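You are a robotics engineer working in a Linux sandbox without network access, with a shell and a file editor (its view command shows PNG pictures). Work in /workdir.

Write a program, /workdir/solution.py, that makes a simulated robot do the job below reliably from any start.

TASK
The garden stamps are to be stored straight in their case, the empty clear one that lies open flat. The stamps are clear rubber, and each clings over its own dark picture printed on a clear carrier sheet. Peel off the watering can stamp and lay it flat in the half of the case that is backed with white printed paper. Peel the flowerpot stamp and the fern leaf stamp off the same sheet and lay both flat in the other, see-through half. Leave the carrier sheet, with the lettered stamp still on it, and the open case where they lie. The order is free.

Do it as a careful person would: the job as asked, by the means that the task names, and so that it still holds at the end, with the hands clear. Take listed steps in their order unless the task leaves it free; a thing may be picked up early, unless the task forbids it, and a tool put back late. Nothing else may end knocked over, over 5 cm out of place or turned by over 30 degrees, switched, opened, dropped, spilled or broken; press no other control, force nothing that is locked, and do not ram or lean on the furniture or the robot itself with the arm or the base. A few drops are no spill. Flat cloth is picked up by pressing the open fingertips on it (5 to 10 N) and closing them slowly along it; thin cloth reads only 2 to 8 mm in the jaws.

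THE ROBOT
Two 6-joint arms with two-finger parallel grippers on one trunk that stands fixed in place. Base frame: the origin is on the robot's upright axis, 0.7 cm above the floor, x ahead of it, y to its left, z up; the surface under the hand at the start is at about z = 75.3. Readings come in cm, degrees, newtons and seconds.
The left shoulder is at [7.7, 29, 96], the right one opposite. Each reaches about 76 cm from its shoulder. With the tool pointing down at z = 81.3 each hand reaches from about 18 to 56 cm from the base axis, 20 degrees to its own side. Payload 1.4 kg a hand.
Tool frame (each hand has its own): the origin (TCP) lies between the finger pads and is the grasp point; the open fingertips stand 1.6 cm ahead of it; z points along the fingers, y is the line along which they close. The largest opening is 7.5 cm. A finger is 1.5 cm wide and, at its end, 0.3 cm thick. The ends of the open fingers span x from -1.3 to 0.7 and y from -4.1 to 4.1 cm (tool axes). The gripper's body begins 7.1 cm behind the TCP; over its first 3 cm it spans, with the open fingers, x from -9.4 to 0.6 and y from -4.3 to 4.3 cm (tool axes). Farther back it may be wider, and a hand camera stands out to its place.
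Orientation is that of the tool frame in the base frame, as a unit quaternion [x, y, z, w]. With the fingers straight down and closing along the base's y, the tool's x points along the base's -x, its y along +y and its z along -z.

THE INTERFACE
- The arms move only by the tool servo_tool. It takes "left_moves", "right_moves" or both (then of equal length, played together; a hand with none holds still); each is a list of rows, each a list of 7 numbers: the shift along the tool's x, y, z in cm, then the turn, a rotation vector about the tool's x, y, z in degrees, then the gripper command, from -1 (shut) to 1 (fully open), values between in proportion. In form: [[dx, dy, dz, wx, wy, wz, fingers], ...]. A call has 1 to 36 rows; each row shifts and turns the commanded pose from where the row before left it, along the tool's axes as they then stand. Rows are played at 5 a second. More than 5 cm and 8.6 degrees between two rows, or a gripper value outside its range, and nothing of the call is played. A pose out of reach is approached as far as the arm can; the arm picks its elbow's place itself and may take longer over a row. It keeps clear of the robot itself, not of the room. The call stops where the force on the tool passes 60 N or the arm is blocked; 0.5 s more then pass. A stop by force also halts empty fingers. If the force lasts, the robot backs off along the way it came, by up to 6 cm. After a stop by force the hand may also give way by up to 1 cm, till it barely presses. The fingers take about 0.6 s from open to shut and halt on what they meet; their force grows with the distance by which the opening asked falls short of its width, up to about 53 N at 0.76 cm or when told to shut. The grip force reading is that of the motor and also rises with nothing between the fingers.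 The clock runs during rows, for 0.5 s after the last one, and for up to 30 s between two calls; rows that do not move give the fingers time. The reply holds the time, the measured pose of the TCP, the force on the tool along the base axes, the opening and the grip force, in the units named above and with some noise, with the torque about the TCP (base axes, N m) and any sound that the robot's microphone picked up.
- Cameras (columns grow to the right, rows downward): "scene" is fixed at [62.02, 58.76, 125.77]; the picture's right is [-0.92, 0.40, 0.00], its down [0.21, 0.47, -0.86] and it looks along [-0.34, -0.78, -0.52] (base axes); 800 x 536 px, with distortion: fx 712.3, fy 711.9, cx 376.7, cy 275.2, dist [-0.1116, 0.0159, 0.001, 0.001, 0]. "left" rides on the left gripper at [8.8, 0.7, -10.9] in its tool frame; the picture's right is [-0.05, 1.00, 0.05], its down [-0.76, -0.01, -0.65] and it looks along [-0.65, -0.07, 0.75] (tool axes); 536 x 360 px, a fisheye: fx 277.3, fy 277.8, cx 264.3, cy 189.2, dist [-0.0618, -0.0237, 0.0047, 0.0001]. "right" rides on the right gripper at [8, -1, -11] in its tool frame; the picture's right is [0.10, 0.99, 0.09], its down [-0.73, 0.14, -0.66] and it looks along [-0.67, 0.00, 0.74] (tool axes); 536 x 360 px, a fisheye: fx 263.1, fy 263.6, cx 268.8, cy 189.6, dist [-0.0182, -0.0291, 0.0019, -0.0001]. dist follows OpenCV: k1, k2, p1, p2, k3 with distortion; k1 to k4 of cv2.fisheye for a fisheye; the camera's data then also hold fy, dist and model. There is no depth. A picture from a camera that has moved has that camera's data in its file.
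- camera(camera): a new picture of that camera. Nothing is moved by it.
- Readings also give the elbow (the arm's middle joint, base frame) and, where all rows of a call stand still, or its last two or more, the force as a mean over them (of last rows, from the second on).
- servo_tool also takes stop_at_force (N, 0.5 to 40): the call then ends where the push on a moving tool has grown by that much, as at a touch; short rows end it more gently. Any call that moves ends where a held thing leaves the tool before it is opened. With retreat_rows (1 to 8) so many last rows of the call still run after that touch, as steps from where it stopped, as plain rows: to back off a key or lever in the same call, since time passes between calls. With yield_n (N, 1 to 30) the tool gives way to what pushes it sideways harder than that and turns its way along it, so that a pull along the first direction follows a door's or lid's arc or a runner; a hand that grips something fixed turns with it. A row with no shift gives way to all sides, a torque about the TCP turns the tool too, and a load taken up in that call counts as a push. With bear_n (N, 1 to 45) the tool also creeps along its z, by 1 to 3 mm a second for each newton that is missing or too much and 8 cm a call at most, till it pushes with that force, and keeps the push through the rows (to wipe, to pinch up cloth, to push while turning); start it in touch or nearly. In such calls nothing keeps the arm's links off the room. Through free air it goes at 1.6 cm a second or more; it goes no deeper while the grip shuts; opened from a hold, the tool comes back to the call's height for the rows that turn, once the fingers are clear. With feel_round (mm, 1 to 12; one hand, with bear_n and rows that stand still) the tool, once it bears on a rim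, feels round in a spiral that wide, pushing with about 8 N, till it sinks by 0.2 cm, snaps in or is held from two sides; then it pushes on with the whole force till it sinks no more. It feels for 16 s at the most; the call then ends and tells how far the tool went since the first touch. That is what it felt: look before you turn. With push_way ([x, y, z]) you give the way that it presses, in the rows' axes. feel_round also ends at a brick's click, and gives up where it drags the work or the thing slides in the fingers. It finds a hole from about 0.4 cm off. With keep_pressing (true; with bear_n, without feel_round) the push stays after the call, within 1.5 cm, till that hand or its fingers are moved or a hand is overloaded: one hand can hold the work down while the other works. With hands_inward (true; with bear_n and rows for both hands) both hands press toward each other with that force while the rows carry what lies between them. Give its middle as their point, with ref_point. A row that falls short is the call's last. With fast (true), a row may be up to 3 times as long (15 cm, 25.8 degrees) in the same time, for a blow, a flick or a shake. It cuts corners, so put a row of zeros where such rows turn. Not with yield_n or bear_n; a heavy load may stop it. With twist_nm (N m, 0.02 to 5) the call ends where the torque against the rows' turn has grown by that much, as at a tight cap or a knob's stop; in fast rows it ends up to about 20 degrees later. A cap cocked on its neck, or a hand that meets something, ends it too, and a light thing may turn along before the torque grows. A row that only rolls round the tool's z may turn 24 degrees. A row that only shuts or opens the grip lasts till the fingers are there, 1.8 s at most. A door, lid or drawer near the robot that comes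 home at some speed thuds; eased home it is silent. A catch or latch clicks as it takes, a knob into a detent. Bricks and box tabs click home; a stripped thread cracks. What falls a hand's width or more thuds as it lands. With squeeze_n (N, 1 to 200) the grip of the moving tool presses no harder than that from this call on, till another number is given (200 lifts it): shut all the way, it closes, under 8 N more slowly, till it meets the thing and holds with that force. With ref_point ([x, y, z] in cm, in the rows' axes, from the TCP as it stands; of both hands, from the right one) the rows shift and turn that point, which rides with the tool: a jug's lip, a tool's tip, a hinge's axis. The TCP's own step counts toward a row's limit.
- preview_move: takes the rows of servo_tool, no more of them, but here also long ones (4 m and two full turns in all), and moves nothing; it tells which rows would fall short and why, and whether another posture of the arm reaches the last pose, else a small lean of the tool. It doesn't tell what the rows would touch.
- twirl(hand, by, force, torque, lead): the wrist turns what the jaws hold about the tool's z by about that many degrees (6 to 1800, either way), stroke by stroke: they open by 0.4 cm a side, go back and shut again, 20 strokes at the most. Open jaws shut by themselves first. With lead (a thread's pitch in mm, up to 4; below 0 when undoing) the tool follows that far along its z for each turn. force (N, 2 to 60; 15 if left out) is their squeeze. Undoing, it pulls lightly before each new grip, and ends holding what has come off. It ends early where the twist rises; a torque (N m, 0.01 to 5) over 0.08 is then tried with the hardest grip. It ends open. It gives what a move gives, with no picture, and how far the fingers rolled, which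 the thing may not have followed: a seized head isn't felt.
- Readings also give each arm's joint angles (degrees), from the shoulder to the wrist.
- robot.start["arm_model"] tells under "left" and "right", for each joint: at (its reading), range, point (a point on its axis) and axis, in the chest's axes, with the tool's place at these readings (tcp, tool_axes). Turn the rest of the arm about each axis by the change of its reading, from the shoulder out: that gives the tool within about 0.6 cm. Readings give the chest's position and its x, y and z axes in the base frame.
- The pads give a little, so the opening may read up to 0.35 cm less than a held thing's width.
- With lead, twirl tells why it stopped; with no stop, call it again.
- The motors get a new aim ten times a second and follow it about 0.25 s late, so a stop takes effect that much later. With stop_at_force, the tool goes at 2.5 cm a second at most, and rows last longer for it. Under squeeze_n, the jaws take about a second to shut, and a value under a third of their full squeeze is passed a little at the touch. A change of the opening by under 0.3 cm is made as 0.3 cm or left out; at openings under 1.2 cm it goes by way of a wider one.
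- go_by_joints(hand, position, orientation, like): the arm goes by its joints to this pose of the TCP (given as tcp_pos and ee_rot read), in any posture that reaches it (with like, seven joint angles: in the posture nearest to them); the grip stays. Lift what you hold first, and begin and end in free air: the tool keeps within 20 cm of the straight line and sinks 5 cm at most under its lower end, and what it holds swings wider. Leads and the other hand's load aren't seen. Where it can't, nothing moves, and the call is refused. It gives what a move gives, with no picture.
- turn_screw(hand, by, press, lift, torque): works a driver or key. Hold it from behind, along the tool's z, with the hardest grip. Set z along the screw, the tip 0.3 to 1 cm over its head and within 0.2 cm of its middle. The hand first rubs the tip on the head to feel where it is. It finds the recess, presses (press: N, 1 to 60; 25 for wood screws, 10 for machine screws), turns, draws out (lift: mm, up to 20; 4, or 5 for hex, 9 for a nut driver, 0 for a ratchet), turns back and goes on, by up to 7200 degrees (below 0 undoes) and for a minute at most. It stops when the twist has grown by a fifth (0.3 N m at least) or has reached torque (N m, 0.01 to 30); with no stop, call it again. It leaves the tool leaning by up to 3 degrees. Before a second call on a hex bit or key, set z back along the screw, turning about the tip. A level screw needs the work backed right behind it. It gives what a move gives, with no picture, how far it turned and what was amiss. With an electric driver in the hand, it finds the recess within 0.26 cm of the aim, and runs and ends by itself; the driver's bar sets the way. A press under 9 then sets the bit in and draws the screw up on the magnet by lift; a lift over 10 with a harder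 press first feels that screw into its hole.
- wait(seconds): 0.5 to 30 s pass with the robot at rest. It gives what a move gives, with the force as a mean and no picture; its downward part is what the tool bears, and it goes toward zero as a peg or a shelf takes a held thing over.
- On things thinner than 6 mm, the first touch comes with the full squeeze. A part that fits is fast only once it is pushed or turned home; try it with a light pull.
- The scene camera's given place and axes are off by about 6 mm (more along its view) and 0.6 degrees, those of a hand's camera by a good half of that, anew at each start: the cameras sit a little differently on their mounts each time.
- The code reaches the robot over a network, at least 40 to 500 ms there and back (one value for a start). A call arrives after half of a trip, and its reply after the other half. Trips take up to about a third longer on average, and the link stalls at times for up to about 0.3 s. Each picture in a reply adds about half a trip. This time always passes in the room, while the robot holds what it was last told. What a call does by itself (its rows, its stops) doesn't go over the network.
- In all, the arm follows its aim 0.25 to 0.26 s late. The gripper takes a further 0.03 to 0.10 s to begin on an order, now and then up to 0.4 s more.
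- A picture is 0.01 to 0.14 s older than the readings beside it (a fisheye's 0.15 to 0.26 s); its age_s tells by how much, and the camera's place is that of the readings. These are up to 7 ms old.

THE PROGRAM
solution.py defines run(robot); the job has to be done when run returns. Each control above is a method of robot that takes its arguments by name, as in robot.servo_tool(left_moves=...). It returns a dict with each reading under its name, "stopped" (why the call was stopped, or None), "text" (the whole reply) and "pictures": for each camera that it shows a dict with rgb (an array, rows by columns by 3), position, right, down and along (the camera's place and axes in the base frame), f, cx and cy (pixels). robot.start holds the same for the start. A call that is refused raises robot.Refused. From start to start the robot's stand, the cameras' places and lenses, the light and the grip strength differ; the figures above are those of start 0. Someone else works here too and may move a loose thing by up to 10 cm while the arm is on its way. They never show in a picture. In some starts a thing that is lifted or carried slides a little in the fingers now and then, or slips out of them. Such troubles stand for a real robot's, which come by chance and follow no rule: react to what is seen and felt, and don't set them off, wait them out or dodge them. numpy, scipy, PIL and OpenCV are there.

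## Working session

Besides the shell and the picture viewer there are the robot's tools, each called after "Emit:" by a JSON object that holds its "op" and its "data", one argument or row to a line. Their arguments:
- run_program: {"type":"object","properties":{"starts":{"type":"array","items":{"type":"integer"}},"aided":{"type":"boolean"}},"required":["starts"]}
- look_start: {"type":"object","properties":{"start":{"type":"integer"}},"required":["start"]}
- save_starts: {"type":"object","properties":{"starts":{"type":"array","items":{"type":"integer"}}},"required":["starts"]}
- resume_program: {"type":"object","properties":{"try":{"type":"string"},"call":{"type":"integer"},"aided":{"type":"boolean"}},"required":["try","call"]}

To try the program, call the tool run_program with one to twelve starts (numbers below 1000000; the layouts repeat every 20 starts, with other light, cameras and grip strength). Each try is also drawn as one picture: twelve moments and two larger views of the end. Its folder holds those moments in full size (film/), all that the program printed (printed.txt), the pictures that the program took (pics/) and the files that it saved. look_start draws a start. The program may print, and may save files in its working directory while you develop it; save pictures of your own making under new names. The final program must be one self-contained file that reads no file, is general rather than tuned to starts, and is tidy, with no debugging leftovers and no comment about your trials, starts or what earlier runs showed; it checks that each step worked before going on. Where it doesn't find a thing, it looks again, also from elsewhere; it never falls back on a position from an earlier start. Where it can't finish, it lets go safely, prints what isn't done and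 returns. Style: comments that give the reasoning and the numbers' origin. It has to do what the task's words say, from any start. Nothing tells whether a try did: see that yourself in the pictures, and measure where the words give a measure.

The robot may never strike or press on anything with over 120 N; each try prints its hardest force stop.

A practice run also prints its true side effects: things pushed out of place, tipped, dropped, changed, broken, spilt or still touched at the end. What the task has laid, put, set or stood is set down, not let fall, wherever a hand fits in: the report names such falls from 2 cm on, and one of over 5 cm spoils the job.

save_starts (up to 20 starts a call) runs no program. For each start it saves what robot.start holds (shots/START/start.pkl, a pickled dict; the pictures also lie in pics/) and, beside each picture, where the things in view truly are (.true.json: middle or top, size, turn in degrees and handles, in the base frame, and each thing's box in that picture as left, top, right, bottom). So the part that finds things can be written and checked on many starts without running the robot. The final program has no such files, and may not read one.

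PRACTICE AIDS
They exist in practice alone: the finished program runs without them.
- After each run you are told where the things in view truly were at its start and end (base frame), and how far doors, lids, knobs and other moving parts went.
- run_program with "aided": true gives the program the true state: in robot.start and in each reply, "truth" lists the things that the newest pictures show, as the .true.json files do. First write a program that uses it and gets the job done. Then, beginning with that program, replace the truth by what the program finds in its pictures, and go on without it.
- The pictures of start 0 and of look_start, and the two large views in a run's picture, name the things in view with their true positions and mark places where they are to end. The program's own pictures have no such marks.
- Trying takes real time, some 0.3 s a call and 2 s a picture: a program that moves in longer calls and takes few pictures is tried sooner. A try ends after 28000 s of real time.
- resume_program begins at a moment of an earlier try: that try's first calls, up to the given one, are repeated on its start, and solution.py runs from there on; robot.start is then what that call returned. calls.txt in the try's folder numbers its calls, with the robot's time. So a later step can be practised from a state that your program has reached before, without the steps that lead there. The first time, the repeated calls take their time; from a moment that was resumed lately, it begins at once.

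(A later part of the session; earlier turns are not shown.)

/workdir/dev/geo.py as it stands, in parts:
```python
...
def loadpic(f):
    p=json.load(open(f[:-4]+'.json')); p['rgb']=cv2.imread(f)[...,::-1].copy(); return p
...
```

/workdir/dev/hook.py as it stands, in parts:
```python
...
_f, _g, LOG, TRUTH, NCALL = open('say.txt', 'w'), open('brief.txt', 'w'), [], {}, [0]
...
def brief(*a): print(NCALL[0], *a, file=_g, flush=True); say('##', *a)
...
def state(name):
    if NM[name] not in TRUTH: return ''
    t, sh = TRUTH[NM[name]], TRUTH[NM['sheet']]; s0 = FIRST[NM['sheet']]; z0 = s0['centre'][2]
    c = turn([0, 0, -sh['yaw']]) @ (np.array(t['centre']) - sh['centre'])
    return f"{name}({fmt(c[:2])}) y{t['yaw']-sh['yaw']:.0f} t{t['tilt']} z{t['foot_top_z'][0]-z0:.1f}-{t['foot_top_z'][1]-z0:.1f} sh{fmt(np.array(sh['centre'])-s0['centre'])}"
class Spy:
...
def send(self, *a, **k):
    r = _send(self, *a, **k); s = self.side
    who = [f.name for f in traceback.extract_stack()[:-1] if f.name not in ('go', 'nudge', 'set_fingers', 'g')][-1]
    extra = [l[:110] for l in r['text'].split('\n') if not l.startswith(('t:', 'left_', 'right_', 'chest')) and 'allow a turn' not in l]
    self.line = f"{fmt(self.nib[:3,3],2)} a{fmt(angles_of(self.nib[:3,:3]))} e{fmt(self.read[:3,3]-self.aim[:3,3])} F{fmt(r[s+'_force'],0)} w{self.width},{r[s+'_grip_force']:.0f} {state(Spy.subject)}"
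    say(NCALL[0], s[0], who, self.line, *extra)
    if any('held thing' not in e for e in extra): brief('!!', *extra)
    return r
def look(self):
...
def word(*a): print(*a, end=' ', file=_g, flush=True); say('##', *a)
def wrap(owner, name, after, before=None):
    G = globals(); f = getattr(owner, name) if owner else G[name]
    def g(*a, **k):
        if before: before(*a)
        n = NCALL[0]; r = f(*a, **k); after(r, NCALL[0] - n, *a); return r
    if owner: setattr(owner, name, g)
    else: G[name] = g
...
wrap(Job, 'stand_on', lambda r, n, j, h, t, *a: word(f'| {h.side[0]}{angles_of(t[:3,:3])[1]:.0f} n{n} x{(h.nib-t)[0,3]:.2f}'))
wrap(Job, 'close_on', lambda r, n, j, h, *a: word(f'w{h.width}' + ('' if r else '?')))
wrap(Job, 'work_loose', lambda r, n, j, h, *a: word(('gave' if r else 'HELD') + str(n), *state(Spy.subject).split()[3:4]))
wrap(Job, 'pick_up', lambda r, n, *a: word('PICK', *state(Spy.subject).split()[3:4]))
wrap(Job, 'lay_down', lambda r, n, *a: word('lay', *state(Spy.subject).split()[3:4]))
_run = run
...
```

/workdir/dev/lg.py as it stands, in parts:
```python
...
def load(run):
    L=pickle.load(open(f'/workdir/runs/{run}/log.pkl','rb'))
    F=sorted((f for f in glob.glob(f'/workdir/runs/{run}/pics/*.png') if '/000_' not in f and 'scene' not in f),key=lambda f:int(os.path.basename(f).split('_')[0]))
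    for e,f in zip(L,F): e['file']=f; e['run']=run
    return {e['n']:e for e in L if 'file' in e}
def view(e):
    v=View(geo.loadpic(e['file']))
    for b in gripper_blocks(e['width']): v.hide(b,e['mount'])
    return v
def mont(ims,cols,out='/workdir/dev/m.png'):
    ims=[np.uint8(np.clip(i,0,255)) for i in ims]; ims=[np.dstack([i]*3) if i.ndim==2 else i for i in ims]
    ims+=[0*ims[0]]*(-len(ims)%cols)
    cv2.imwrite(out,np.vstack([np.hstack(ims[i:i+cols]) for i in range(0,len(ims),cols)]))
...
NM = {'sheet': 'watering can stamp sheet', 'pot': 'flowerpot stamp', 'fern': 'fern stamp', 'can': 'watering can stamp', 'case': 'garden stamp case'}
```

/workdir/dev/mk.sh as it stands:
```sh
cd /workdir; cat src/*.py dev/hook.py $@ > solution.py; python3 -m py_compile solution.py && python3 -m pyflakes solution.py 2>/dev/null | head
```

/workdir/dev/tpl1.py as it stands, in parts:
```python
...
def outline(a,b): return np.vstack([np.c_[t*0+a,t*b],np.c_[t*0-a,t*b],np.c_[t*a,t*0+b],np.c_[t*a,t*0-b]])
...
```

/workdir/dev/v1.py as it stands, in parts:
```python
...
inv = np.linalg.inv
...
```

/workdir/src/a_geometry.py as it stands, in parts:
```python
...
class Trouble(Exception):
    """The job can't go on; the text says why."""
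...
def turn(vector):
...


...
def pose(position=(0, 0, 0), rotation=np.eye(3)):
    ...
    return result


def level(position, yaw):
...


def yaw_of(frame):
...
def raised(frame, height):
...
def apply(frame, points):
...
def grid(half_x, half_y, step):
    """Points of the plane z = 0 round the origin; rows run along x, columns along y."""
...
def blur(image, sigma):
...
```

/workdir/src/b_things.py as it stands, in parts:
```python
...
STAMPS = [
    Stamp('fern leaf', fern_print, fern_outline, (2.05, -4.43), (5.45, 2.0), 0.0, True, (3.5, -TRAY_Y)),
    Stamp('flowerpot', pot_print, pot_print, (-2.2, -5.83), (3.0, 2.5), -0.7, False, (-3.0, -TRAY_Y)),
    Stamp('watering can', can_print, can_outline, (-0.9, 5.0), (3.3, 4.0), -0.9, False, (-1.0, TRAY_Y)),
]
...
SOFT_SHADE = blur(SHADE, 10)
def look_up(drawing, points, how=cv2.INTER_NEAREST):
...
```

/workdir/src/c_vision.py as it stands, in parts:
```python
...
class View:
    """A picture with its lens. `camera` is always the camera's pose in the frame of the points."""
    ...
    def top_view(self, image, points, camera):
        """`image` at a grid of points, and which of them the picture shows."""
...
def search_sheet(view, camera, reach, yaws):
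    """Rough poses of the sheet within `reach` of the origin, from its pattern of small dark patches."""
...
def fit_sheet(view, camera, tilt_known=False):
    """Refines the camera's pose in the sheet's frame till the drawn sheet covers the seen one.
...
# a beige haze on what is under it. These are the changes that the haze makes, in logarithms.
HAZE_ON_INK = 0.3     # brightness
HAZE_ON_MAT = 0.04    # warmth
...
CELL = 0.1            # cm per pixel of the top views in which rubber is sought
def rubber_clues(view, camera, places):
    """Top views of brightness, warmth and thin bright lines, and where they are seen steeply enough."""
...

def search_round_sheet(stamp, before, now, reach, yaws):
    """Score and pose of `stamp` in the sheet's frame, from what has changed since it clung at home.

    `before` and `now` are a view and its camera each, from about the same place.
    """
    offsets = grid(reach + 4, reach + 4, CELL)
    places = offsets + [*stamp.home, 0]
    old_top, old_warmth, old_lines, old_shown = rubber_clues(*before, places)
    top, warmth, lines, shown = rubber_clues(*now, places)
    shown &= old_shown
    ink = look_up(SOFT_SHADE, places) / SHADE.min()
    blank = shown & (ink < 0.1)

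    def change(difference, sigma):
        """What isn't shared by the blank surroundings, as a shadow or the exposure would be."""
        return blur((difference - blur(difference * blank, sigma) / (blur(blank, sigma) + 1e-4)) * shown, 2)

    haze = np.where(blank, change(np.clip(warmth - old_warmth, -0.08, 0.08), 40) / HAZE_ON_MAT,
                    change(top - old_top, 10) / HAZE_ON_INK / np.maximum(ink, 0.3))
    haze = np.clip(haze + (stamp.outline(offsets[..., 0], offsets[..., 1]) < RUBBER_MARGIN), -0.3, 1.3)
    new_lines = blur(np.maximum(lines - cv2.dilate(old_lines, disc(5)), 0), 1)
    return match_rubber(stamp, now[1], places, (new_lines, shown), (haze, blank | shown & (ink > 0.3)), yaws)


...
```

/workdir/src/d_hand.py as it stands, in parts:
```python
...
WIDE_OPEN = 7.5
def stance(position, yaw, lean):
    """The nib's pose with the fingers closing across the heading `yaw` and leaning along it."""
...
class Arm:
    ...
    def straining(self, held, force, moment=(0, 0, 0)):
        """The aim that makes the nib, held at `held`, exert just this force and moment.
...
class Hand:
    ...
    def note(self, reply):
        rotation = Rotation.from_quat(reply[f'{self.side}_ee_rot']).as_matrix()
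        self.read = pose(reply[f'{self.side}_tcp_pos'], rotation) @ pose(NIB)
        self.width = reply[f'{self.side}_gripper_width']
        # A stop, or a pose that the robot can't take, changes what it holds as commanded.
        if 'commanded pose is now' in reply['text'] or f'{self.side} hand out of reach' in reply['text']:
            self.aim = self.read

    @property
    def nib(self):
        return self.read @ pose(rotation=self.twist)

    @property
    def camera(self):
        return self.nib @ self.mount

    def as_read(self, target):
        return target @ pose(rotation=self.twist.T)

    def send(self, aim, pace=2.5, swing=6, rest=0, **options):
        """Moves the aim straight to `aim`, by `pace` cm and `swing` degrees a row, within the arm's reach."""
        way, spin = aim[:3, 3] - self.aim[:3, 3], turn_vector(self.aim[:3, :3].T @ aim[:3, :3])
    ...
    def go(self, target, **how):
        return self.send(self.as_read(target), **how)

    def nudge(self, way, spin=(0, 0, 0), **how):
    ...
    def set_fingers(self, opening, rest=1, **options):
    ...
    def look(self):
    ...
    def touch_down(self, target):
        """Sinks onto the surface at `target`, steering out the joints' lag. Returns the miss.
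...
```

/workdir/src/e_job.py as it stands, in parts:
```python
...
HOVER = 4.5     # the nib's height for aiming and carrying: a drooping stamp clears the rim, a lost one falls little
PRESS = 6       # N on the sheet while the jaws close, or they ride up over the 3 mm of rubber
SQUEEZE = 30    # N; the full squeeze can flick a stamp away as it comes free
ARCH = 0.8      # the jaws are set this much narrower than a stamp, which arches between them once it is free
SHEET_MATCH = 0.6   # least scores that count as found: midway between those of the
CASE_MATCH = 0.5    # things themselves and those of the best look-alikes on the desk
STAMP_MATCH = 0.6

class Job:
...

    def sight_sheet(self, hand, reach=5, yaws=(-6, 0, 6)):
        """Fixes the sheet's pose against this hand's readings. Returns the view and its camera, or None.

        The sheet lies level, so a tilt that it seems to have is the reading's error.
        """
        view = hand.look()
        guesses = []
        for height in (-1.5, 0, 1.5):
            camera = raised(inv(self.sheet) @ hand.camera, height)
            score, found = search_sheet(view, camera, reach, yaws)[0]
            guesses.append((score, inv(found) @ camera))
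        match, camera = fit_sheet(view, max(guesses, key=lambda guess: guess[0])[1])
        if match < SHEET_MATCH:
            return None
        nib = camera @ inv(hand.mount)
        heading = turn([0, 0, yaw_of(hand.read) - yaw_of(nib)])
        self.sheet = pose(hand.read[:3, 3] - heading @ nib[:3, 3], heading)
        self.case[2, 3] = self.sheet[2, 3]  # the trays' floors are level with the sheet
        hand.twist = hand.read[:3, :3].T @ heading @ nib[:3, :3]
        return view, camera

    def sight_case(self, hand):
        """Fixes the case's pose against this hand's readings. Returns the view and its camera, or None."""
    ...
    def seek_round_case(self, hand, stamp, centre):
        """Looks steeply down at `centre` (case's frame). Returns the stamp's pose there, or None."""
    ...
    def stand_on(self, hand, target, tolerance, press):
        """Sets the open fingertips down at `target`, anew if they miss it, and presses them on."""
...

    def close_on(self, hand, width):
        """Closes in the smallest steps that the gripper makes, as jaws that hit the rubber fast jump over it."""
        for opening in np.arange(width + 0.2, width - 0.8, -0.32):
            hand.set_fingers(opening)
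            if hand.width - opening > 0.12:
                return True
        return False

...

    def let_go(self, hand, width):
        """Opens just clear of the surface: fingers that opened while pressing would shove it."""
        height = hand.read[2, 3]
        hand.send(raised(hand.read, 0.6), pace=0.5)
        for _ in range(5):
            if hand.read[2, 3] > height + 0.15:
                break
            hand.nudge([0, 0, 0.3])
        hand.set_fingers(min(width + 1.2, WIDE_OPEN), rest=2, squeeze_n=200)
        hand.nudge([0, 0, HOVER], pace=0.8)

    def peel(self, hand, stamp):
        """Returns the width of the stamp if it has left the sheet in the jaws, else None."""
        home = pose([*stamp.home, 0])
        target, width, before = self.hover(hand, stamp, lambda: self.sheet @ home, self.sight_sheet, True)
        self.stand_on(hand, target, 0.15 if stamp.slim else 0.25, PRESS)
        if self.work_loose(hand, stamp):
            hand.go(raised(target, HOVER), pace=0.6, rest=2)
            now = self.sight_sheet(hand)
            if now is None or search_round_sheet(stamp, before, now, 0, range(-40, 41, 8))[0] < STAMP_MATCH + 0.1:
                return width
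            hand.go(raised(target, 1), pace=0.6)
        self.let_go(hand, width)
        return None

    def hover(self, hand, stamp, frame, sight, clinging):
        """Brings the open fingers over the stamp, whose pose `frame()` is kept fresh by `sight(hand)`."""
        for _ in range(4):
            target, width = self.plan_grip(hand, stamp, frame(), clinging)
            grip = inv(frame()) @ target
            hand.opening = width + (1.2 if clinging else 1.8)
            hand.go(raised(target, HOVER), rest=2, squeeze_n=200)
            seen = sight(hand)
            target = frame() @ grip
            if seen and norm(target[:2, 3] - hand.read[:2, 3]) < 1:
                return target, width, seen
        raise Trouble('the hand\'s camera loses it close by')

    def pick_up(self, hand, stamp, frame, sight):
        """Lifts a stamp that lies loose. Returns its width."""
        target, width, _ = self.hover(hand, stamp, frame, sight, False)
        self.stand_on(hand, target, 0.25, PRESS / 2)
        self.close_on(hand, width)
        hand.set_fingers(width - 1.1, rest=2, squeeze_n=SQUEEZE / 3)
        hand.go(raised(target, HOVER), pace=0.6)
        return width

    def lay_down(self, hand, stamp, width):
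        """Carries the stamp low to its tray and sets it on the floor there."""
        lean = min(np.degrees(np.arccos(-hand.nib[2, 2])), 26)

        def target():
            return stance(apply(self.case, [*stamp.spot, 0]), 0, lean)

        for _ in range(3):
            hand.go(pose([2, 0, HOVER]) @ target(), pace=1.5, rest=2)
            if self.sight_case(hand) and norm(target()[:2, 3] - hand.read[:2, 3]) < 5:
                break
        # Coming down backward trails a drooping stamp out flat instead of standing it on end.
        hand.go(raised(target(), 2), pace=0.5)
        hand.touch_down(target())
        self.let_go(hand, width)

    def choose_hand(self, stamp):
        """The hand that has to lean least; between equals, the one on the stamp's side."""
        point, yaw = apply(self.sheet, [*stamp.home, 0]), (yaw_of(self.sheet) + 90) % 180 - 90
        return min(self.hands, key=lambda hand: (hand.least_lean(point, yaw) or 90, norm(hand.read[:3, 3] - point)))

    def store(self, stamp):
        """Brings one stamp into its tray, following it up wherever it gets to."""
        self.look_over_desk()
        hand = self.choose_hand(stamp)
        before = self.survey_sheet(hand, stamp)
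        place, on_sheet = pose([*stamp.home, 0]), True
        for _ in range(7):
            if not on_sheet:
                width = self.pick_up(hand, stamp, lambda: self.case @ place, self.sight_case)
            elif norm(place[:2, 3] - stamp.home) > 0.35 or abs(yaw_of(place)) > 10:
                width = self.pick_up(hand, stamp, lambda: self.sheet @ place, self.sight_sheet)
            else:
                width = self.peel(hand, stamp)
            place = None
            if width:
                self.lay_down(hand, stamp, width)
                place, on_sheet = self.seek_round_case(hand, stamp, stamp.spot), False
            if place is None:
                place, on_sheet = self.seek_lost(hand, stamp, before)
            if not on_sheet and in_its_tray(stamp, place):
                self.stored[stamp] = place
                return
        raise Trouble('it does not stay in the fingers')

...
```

```bash
cd /workdir && cat > dev/q.py <<'E'
exec(open('/workdir/dev/lg.py').read())
ims=[]
for run in ['018_start13','018_start16','018_start17']:
    F=sorted(f for f in glob.glob(f'/workdir/runs/{run}/pics/*scene.png') if '/000_' not in f)
    T=list(load(run).values())[0]['truth']; sh=T[NM['sheet']]
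    frame=level(sh['centre'],sh['yaw'])@pose([-11,0,0]); P=grid(18,15,0.1)
    tops=[]
    for f in (F[0],F[-1]):
        v=View(geo.loadpic(f)); c=inv(frame)@v.pose
        tops.append((v.top_view(v.log,P,c)[0],v.top_view(v.warmth,P,c)[0]))
    d=tops[1][0]-tops[0][0]; w=tops[1][1]-tops[0][1]
    ims+=[np.exp(tops[1][0])/np.exp(tops[1][0]).max()*255,128+blur(d-np.median(d),1)*800,128+blur(w-np.median(w),2.5)*2500]
mont(ims,3)
E
python3 dev/q.py
```

```text
(no output)
```

View /workdir/dev/m.png

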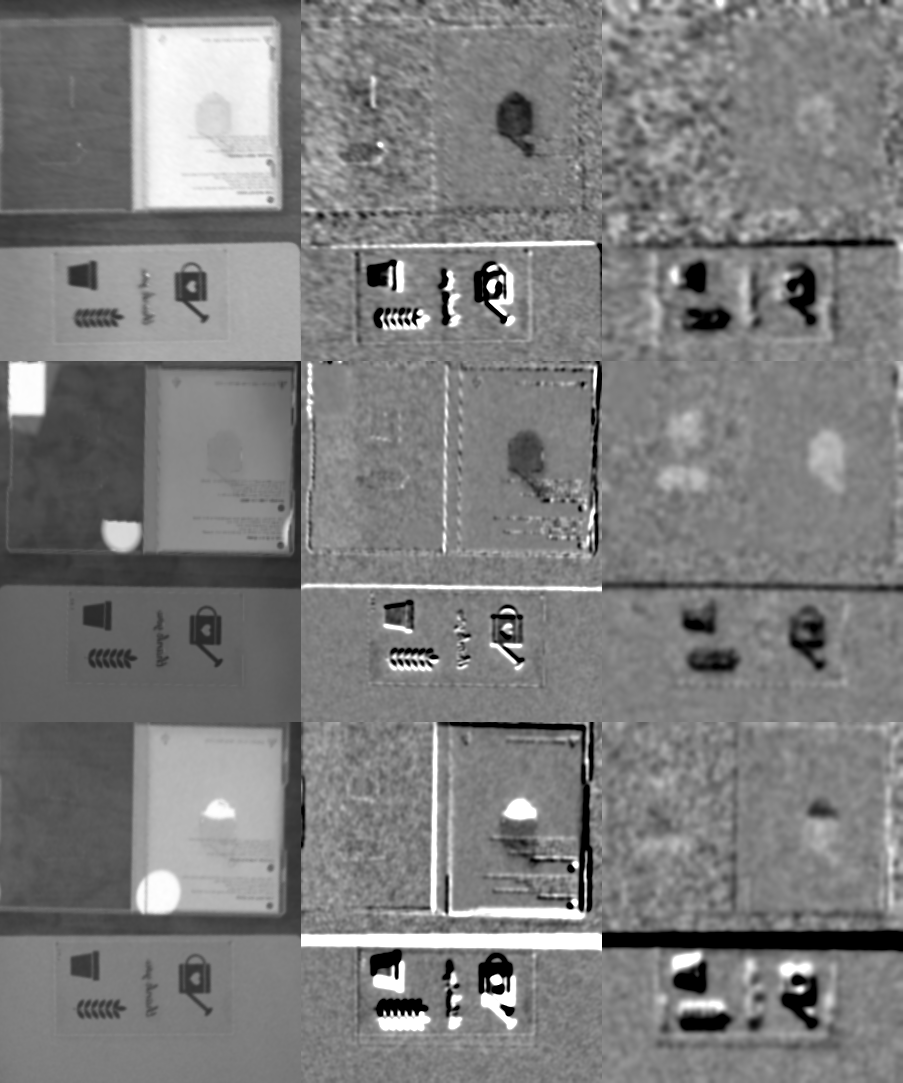

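```bash
cd /workdir && cat > dev/t11.py <<'E'
exec(open('/workdir/dev/lg.py').read())
SH={'fern leaf':'fern','flowerpot':'pot','watering can':'can'}
def calls(pattern):
  for d in sorted(glob.glob(f'/workdir/runs/{pattern}*')):
    run=os.path.basename(d)
    if not os.path.exists(d+'/found.pkl'): continue
    L=load(run)
    for c in pickle.load(open(d+'/found.pkl','rb')):
        c['run']=run; c['stamp']=[s for s in STAMPS if s.name==c['name']][0]; c['L']=L; c['n']=c['views'][-1][0]
        yield c
def sights(c): return [(view(c['L'][n]),cam) for n,cam in c['views']]
def rel(c,to='sheet'):
    t,sh=c['truth'][NM[SH[c['name']]]],c['truth'][NM[to]]
    return turn([0,0,-sh['yaw']])@(np.array(t['centre'])-sh['centre'])
if __name__=='__main__':
  for c in calls(sys.argv[1]):
    if c['kind']!='S': continue
    st=c['stamp']; b,n=sights(c); off=grid(4.5,4.5,CELL); P=off+[*st.home,0]
    o=rubber_clues(*b,P); w=rubber_clues(*n,P); shown=o[3]&w[3]
    pic=st.picture(off[...,0],off[...,1]); out=st.outline(off[...,0],off[...,1])
    ink=shown&(pic<-0.1); blank=shown&(out>0.4)&(out<1.2)&(look_up(SOFT_SHADE,P)>-0.05)
    f=lambda a:(np.median(a[ink])-np.median(a[blank]))
    print(c['run'][4:],c['n'],SH[c['name']],c['args'][0],'score %.2f'%c['result'][0],'dist %.1f'%norm(rel(c)-[*st.home,0.2]),'ink %.2f -> %.2f  d %.2f'%(f(o[0]),f(w[0]),f(w[0])-f(o[0])),'warm d %.3f'%(f(w[1])-f(o[1])),'seen %.2f'%(ink.sum()/(pic<-.1).sum()))
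E
python3 dev/t11.py 018
```

```text
start13 29 fern 0 score 0.54 dist 0.6 ink -0.90 -> -0.89  d 0.00 warm d -0.014 seen 0.93
start13 46 fern 6 score 0.51 dist 16.9 ink -0.79 -> -0.95  d -0.16 warm d -0.070 seen 1.00
start13 79 pot 0 score 0.51 dist 3.7 ink -0.96 -> -1.27  d -0.31 warm d -0.030 seen 1.00
start13 123 can 0 score 0.32 dist 5.2 ink -0.94 -> -1.21  d -0.26 warm d -0.042 seen 0.98
start16 32 fern 0 score 0.52 dist 3.9 ink -0.86 -> -1.08  d -0.22 warm d -0.059 seen 1.00
start16 73 pot 0 score 0.24 dist 4.6 ink -0.93 -> -1.20  d -0.28 warm d -0.018 seen 1.00
start16 115 can 0 score 0.44 dist 0.7 ink -0.94 -> -0.74  d 0.20 warm d -0.007 seen 0.68
start17 51 fern 0 score 0.36 dist 3.3 ink -0.65 -> -0.82  d -0.17 warm d -0.040 seen 1.00
start17 94 pot 0 score 0.20 dist 5.2 ink -0.79 -> -1.11  d -0.32 warm d -0.000 seen 1.00
start17 138 can 0 score 0.43 dist 1.2 ink -0.82 -> -0.56  d 0.25 warm d -0.080 seen 0.62
start5 45 fern 0 score 0.72 dist 0.4 ink -0.96 -> -0.86  d 0.10 warm d 0.019 seen 0.85
start5 52 fern 6 score 0.79 dist 0.4 ink -0.71 -> -0.69  d 0.02 warm d -0.002 seen 1.00
start5 88 fern 6 score 0.78 dist 0.3 ink -0.71 -> -0.71  d -0.00 warm d -0.002 seen 1.00
start5 123 fern 6 score 0.79 dist 0.3 ink -0.71 -> -0.70  d 0.01 warm d 0.004 seen 1.00
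start5 141 fern 0 score 0.76 dist 0.3 ink -0.94 -> -0.85  d 0.09 warm d 0.020 seen 1.00
start5 150 fern 6 score 0.77 dist 0.4 ink -0.71 -> -0.71  d 0.01 warm d -0.005 seen 1.00
start5 185 fern 6 score 0.79 dist 0.4 ink -0.71 -> -0.70  d 0.01 warm d -0.000 seen 1.00
start5 220 fern 6 score 0.68 dist 1.1 ink -0.71 -> -0.71  d -0.00 warm d -0.011 seen 1.00
start5 241 fern 0 score 0.81 dist 1.1 ink -0.99 -> -0.96  d 0.03 warm d -0.000 seen 1.00
start5 249 fern 6 score 0.70 dist 1.1 ink -0.71 -> -0.72  d -0.00 warm d -0.015 seen 1.00
start5 271 pot 0 score 0.44 dist 2.1 ink -0.99 -> -1.21  d -0.22 warm d -0.018 seen 0.99
start5 312 can 0 score 0.47 dist 3.9 ink -0.94 -> -1.14  d -0.20 warm d -0.030 seen 0.99
start5 330 can 6 score 0.62 dist 15.6 ink -0.83 -> -1.03  d -0.20 warm d -0.040 seen 1.00
start5 356 can 6 score 0.55 dist 15.7 ink -0.83 -> -1.06  d -0.23 warm d -0.039 seen 1.00
```

```bash
cd /workdir && grep -E "^(20[0-9]|21[0-9]) " runs/018_start5/say.txt | cut -c1-150 && cat > dev/q.py <<'E'
exec(open('/workdir/dev/lg.py').read())
L=load('018_start5'); ims=[]
first=[n for n in L if 'cam' in L[n]][0]
for n in (first,52,220,249):
    v=view(L[n]); P=grid(4,6,0.03)+[1,-4.4,0]
    t=np.exp(v.top_view(v.log,P,L[n]['cam'])[0]); ims.append(t/np.median(t)*170)
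mont(ims,2)
E
python3 dev/q.py
```

```text
200 r close_on 45.26,-11.08,76.12 a-3.8,13.7,0.6 e1.3,0.6,1.6 F1,2,8 w5.54,11 fern(2.0,-4.2) y-1 t0 z0.2-0.6 sh-0.6,-2.1,0.2
201 r work_loose 45.26,-11.07,76.11 a-3.9,13.7,0.5 e1.3,0.6,1.5 F-4,-2,7 w5.47,30 fern(2.0,-4.2) y-1 t0 z0.2-0.6 sh-0.6,-2.1,0.2
202 r work_loose 45.28,-10.97,76.18 a-3.9,13.5,1.2 e0.2,-0.6,0.4 F0,0,6 w5.47,29 fern(2.0,-4.2) y-1 t0 z0.2-0.5 sh-0.6,-2.1,0.2
203 r work_loose 45.32,-11.15,76.15 a-3.9,13.7,0.5 e0.9,1.0,0.7 F-5,-2,4 w5.47,29 fern(2.1,-4.1) y-1 t0 z0.2-0.6 sh-0.6,-2.2,0.2
204 r work_loose 45.31,-10.96,76.19 a-3.8,13.5,1.2 e0.1,-0.7,0.4 F2,1,4 w5.47,29 fern(2.1,-4.1) y-1 t0 z0.2-0.5 sh-0.6,-2.2,0.2
205 r work_loose 45.33,-11.18,76.17 a-3.8,13.6,0.5 e0.9,1.2,0.8 F4,4,4 w5.47,29 fern(2.1,-4.1) y-1 t0 z0.2-0.6 sh-0.6,-2.2,0.2
206 r work_loose 45.29,-10.97,76.17 a-3.8,13.3,1.3 e0.1,-0.9,0.4 F-2,-1,5 w5.47,29 fern(2.1,-4.1) y-1 t0 z0.2-0.5 sh-0.6,-2.2,0.2
207 r work_loose 45.33,-11.20,76.18 a-3.6,13.8,0.5 e1.0,1.4,0.8 F4,4,5 w5.47,29 fern(2.1,-4.1) y-1 t1 z0.2-0.5 sh-0.6,-2.2,0.2
208 r work_loose 45.32,-10.98,76.18 a-3.8,13.6,1.3 e0.0,-1.1,0.3 F2,1,4 w5.47,29 fern(2.1,-4.1) y-1 t1 z0.2-0.5 sh-0.6,-2.2,0.2
209 r work_loose 45.33,-11.27,76.16 a-3.6,13.8,0.4 e1.1,1.5,0.8 F1,1,5 w5.47,29 fern(2.1,-4.1) y-1 t1 z0.2-0.5 sh-0.6,-2.3,0.2
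210 r work_loose 45.34,-10.98,76.20 a-3.8,13.6,1.5 e-0.0,-1.3,0.3 F-2,-1,5 w5.47,28 fern(2.0,-4.2) y-1 t1 z0.2-0.5 sh-0.5,-2.2,0.2
211 r work_loose 45.37,-11.27,76.16 a-3.7,14.0,0.2 e1.2,1.6,0.8 F-2,-0,5 w5.47,30 fern(2.0,-4.1) y-1 t1 z0.2-0.6 sh-0.5,-2.3,0.2
212 r let_go 45.40,-11.22,76.23 a-3.7,14.0,0.6 e0.0,0.1,-0.5 F-0,2,-1 w5.47,29 fern(2.0,-4.1) y-1 t1 z0.2-0.6 sh-0.5,-2.3,0.2
213 r let_go 45.42,-11.26,76.23 a-3.7,14.0,0.5 e0.1,0.0,-0.8 F-0,1,-2 w5.47,29 fern(2.0,-4.2) y-1 t1 z0.2-0.6 sh-0.5,-2.3,0.2
214 r let_go 45.41,-11.26,76.25 a-3.7,14.0,0.5 e0.0,0.0,-1.1 F0,1,-3 w5.47,29 fern(2.0,-4.2) y-1 t1 z0.2-0.6 sh-0.5,-2.3,0.2
215 r let_go 45.36,-11.32,76.27 a-3.6,13.8,0.5 e-0.0,-0.0,-1.4 F-3,-0,-3 w5.47,29 fern(2.1,-4.1) y-1 t1 z0.2-0.6 sh-0.6,-2.4,0.2
216 r let_go 45.15,-11.41,76.36 a-3.7,13.3,0.1 e-0.2,-0.1,-1.6 F-4,-1,-4 w5.47,29 fern(2.1,-4.1) y-1 t1 z0.3-0.6 sh-0.8,-2.5,0.2
217 r let_go 45.05,-11.56,76.51 a-3.6,12.8,-0.1 e-0.3,-0.3,-1.4 F1,1,-2 w6.62,0 fern(1.9,-3.4) y-1 t1 z0.2-0.5 sh-1.0,-2.9,0.2
218 r let_go 45.15,-11.59,81.21 a-3.7,12.8,-0.1 e-0.2,-0.3,-1.2 F0,1,-2 w6.62,0 fern(1.9,-3.4) y-1 t1 z0.2-0.5 sh-1.0,-2.9,0.2
219 r survey_sheet 39.69,-8.96,84.24 a0.1,19.3,0.1 e0.1,-0.2,-0.9 F4,3,0 w7.49,0 fern(1.9,-3.4) y-1 t1 z0.2-0.5 sh-1.0,-2.9,0.2
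```

View /workdir/dev/m.png

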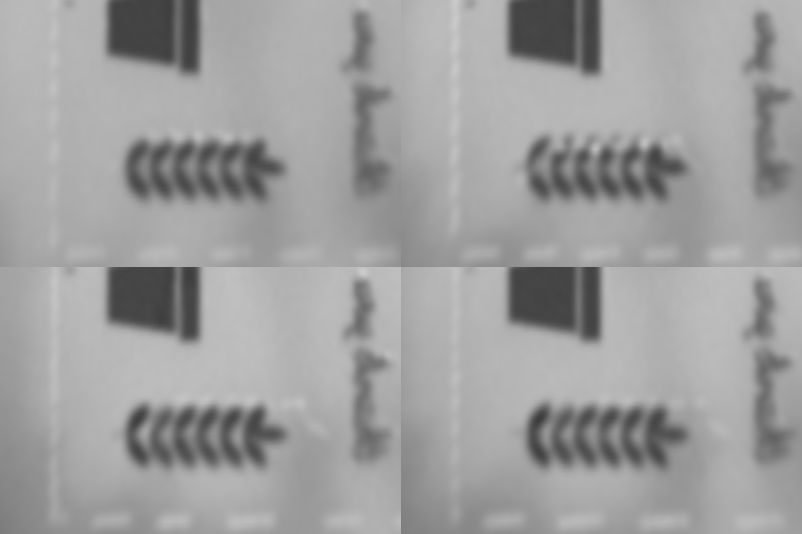

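```bash
cd /workdir && python3 - <<'E'
import re
def sub(f,a,b):
    s=open(f).read(); assert s.count(a)==1,(f,a,s.count(a)); open(f,'w').write(s.replace(a,b))
sub('src/c_vision.py','def search_round_sheet(','''def print_is_bare(stamp, before, now):
    """Whether the stamp's print has darkened against its surroundings, as it does without the rubber.

    `before` and `now` are a view and its camera each, from about the same place.
    """
    offsets = grid(4.5, 4.5, CELL)
    places = offsets + [*stamp.home, 0]
    (old, old_shown), (new, shown) = (view.top_view(view.log, places, camera) for view, camera in (before, now))
    x, y, shown = offsets[..., 0], offsets[..., 1], shown & old_shown
    ink = shown & (stamp.picture(x, y) < -0.1)
    blank = shown & (abs(stamp.outline(x, y) - 0.8) < 0.4) & (look_up(SOFT_SHADE, places) > -0.05)
    return ink.any() and np.median((new - old)[blank]) - np.median((new - old)[ink]) > HAZE_ON_INK / 3


def search_round_sheet(''')
sub('src/c_vision.py','HAZE_ON_INK = 0.3 ','HAZE_ON_INK = 0.22')
sub('src/d_hand.py','''        return self.send(self.as_read(target), **how)
''','''        """Travels to `target`. The robot takes a stamp that snaps in the jaws for a lost one, and stops."""
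        for _ in range(5):
            stopped = self.send(self.as_read(target), **how)['stopped']
            if not stopped:
                return
            if 'held thing' not in stopped:
                break
        raise Trouble(f'the {self.side} arm is held up ({stopped})')
''')
s=open('src/e_job.py').read()
a,b=s.index('    def close_on('),s.index('    def let_go(')
s=s[:a]+'''    def pinch(self, hand, opening):
        """Closes in the smallest steps that the gripper makes, as jaws that hit the rubber fast jump over it."""
        for step in np.linspace(hand.opening, opening, int((hand.opening - opening) / 0.32) + 1)[1:]:
            hand.set_fingers(step, squeeze_n=SQUEEZE)
        hand.set_fingers(opening)

    def rock(self, hand, stamp, foot):
        """Works at the pinched stamp, harder each time, till it gives way. `foot` is where the nib stands."""
        heading = turn([0, 0, yaw_of(foot)])
        for stroke_number in range(10):
            if not hand.resisted:
                return
            effort, back = divmod(stroke_number, 2)
            if stamp.slim:
                moment = heading @ [(40 + 8 * effort) * (-1) ** back, 0, 0]
                aim = hand.arm.straining(foot, (0, 0, -2), moment)
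            else:
                tip = turn(heading @ [0, 0 if back else -7 - effort, 0])
                aim = hand.arm.straining(pose(foot[:3, 3], tip @ foot[:3, :3]), (0, 0, -PRESS))
            hand.send(aim, pace=0.4, swing=1.5)

    def draw_up(self, hand, foot):
        """Lifts slowly, by 2 cm at most. Returns False, and sinks back, if the sheet comes up too."""
        for height in np.arange(0, 4, 0.5):
            if not hand.resisted or hand.read[2, 3] > foot[2, 3] + 1.7:
                break
            hand.send(hand.arm.straining(raised(foot, height), (0, 0, 2)), pace=0.25, swing=1.5)
        if not hand.resisted:
            return True
        sight = self.glance_at_sheet(hand)
        if sight and (sight[1] @ inv(hand.mount))[2, 3] > 1:
            return True
        hand.send(hand.arm.straining(foot, (0, 0, -PRESS / 2)), pace=0.4, swing=1.5)
        return False

'''+s[b:]
a,b=s.index('    def peel('),s.index('    def hover(')
s=s[:a]+'''    def peel(self, hand, stamp):
        """Returns whether the stamp has left its print."""
        home = pose([*stamp.home, 0])
        target, width, before = self.hover(hand, stamp, lambda: self.sheet @ home, self.sight_sheet, True)
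        self.stand_on(hand, target, 0.15 if stamp.slim else 0.25, PRESS)
        foot = hand.read
        self.pinch(hand, width - ARCH)
        free = stamp.slim and self.draw_up(hand, foot)
        if not free:
            self.rock(hand, stamp, foot)
            free = self.draw_up(hand, foot)
        if free:
            hand.go(raised(target, HOVER), pace=0.6, rest=2)
            now = self.sight_sheet(hand)
            if now is None or print_is_bare(stamp, before, now):
                return True
            hand.touch_down(target)
        self.let_go(hand)
        return False

'''+s[b:]
s=s.replace('def let_go(self, hand, width):','def let_go(self, hand):').replace('min(width + 1.2, WIDE_OPEN)','min(hand.opening + 2.2, WIDE_OPEN)')
a,b=s.index('    def pick_up('),s.index('    def choose_hand(')
s=s[:a]+'''    def pick_up(self, hand, stamp, frame, sight):
        """Lifts a stamp that lies loose. Returns whether it came up."""
        target, width, _ = self.hover(hand, stamp, frame, sight, False)
        self.stand_on(hand, target, 0.25, PRESS / 2)
        foot = hand.read
        self.pinch(hand, 0.65 * width)
        if self.draw_up(hand, foot):
            hand.go(raised(target, HOVER), pace=0.6)
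            return True
        self.let_go(hand)
        return False

    def lay_down(self, hand, stamp):
        """Carries the stamp low to its tray, sets it on the floor there and pats it flat."""
        lean = min(np.degrees(np.arccos(-hand.nib[2, 2])), 26)

        def target():
            return stance(apply(self.case, [*stamp.spot, 0]), (yaw_of(self.case) + 45) % 90 - 45, lean)

        for _ in range(3):
            hand.go(pose([2, 0, HOVER]) @ target(), pace=1.5, rest=2)
            if self.sight_case(hand) and norm(target()[:2, 3] - hand.read[:2, 3]) < 5:
                break
        # Coming down backward trails a drooping stamp out flat instead of standing it on end.
        hand.go(raised(target(), 2), pace=0.5)
        hand.touch_down(target())
        foot = hand.nib
        self.let_go(hand)
        hand.set_fingers(0.6, rest=3)
        hand.touch_down(pose([0.3, 0, 0.3]) @ foot)
        hand.send(hand.arm.straining(hand.read, (0, 0, -PRESS)), pace=0.3, rest=3)
        hand.go(raised(foot, HOVER), pace=0.8)

'''+s[b:]
a,b=s.index('            if not on_sheet:\n                width'),s.index('                place, on_sheet = self.seek_round_case(hand, stamp, stamp.spot)')
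s=s[:a]+'''            if not on_sheet:
                lifted = self.pick_up(hand, stamp, lambda: self.case @ place, self.sight_case)
            elif norm(place[:2, 3] - stamp.home) > 0.35 or abs(yaw_of(place)) > 10:
                lifted = self.pick_up(hand, stamp, lambda: self.sheet @ place, self.sight_sheet)
            else:
                lifted = self.peel(hand, stamp)
            place = None
            if lifted:
                self.lay_down(hand, stamp)
'''+s[b:]
a,b=s.index('    def sight_sheet('),s.index('        nib = camera @ inv(hand.mount)')
s=s[:a]+'''    def glance_at_sheet(self, hand, reach=5, yaws=(-6, 0, 6)):
        """A view from this hand with its camera in the sheet's frame, or None."""
        view = hand.look()
        guesses = []
        for height in (-1.5, 0, 1.5):
            camera = raised(inv(self.sheet) @ hand.camera, height)
            score, found = search_sheet(view, camera, reach, yaws)[0]
            guesses.append((score, inv(found) @ camera))
        match, camera = fit_sheet(view, max(guesses, key=lambda guess: guess[0])[1])
        return (view, camera) if match > SHEET_MATCH else None

    def sight_sheet(self, hand, *search):
        """Fixes the sheet's pose against this hand's readings. Returns the view and its camera, or None.

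        The sheet lies level, so a tilt that it seems to have is the reading's error.
        """
        sight = self.glance_at_sheet(hand, *search)
        if sight is None:
            return None
        view, camera = sight
'''+s[b:]
s=s.replace('STAMP_MATCH = 0.6','STAMP_MATCH = 0.47')
open('src/e_job.py','w').write(s)
sub('src/d_hand.py','    def as_read(','''    @property
    def resisted(self):
        """Whether something keeps the jaws apart. Flat rubber does; arched rubber is too soft."""
        return self.width > self.opening + 0.45

    def as_read(''')
h=open('dev/hook.py').read()
a,b=h.index("wrap(Job, 'close_on'"),h.index("wrap(Job, 'pick_up'")
h=h[:a]+'''wrap(Job, 'pinch', lambda r, n, j, h, *a: word(f'w{h.width}'))
wrap(Job, 'rock', lambda r, n, j, h, *a: word(('ROCKHELD' if h.resisted else 'rock') + str(n)))
wrap(Job, 'draw_up', lambda r, n, j, h, *a: n and word((('straight' if h.resisted else 'up') if r else 'HANG') + str(n), *state(Spy.subject).split()[3:4]))
wrap(None, 'print_is_bare', lambda r, n, *a: word('bare' if r else 'COVERED', *state(Spy.subject).split()[2:4]))
wrap(Job, 'let_go', lambda r, n, *a: word('open', *state(Spy.subject).split()[3:4]))
'''+h[b:]
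h=h.replace("word('lay', *state(Spy.subject).split()[3:4])","None")
h=h.replace("    if any('held thing' not in e for e in extra): brief('!!', *extra)","    if any('held thing' not in e for e in extra): brief('!!', *extra)\n    elif extra and who not in ('rock', 'draw_up', 'peel', 'pinch'): word(f'LEFT@{NCALL[0]}:{who}')")
open('dev/hook.py','w').write(h)
E
sh dev/mk.sh; grep -m3 -i "stopped" runs/018_start5/calls.txt | cut -c1-250
```

```text
(no output)
```

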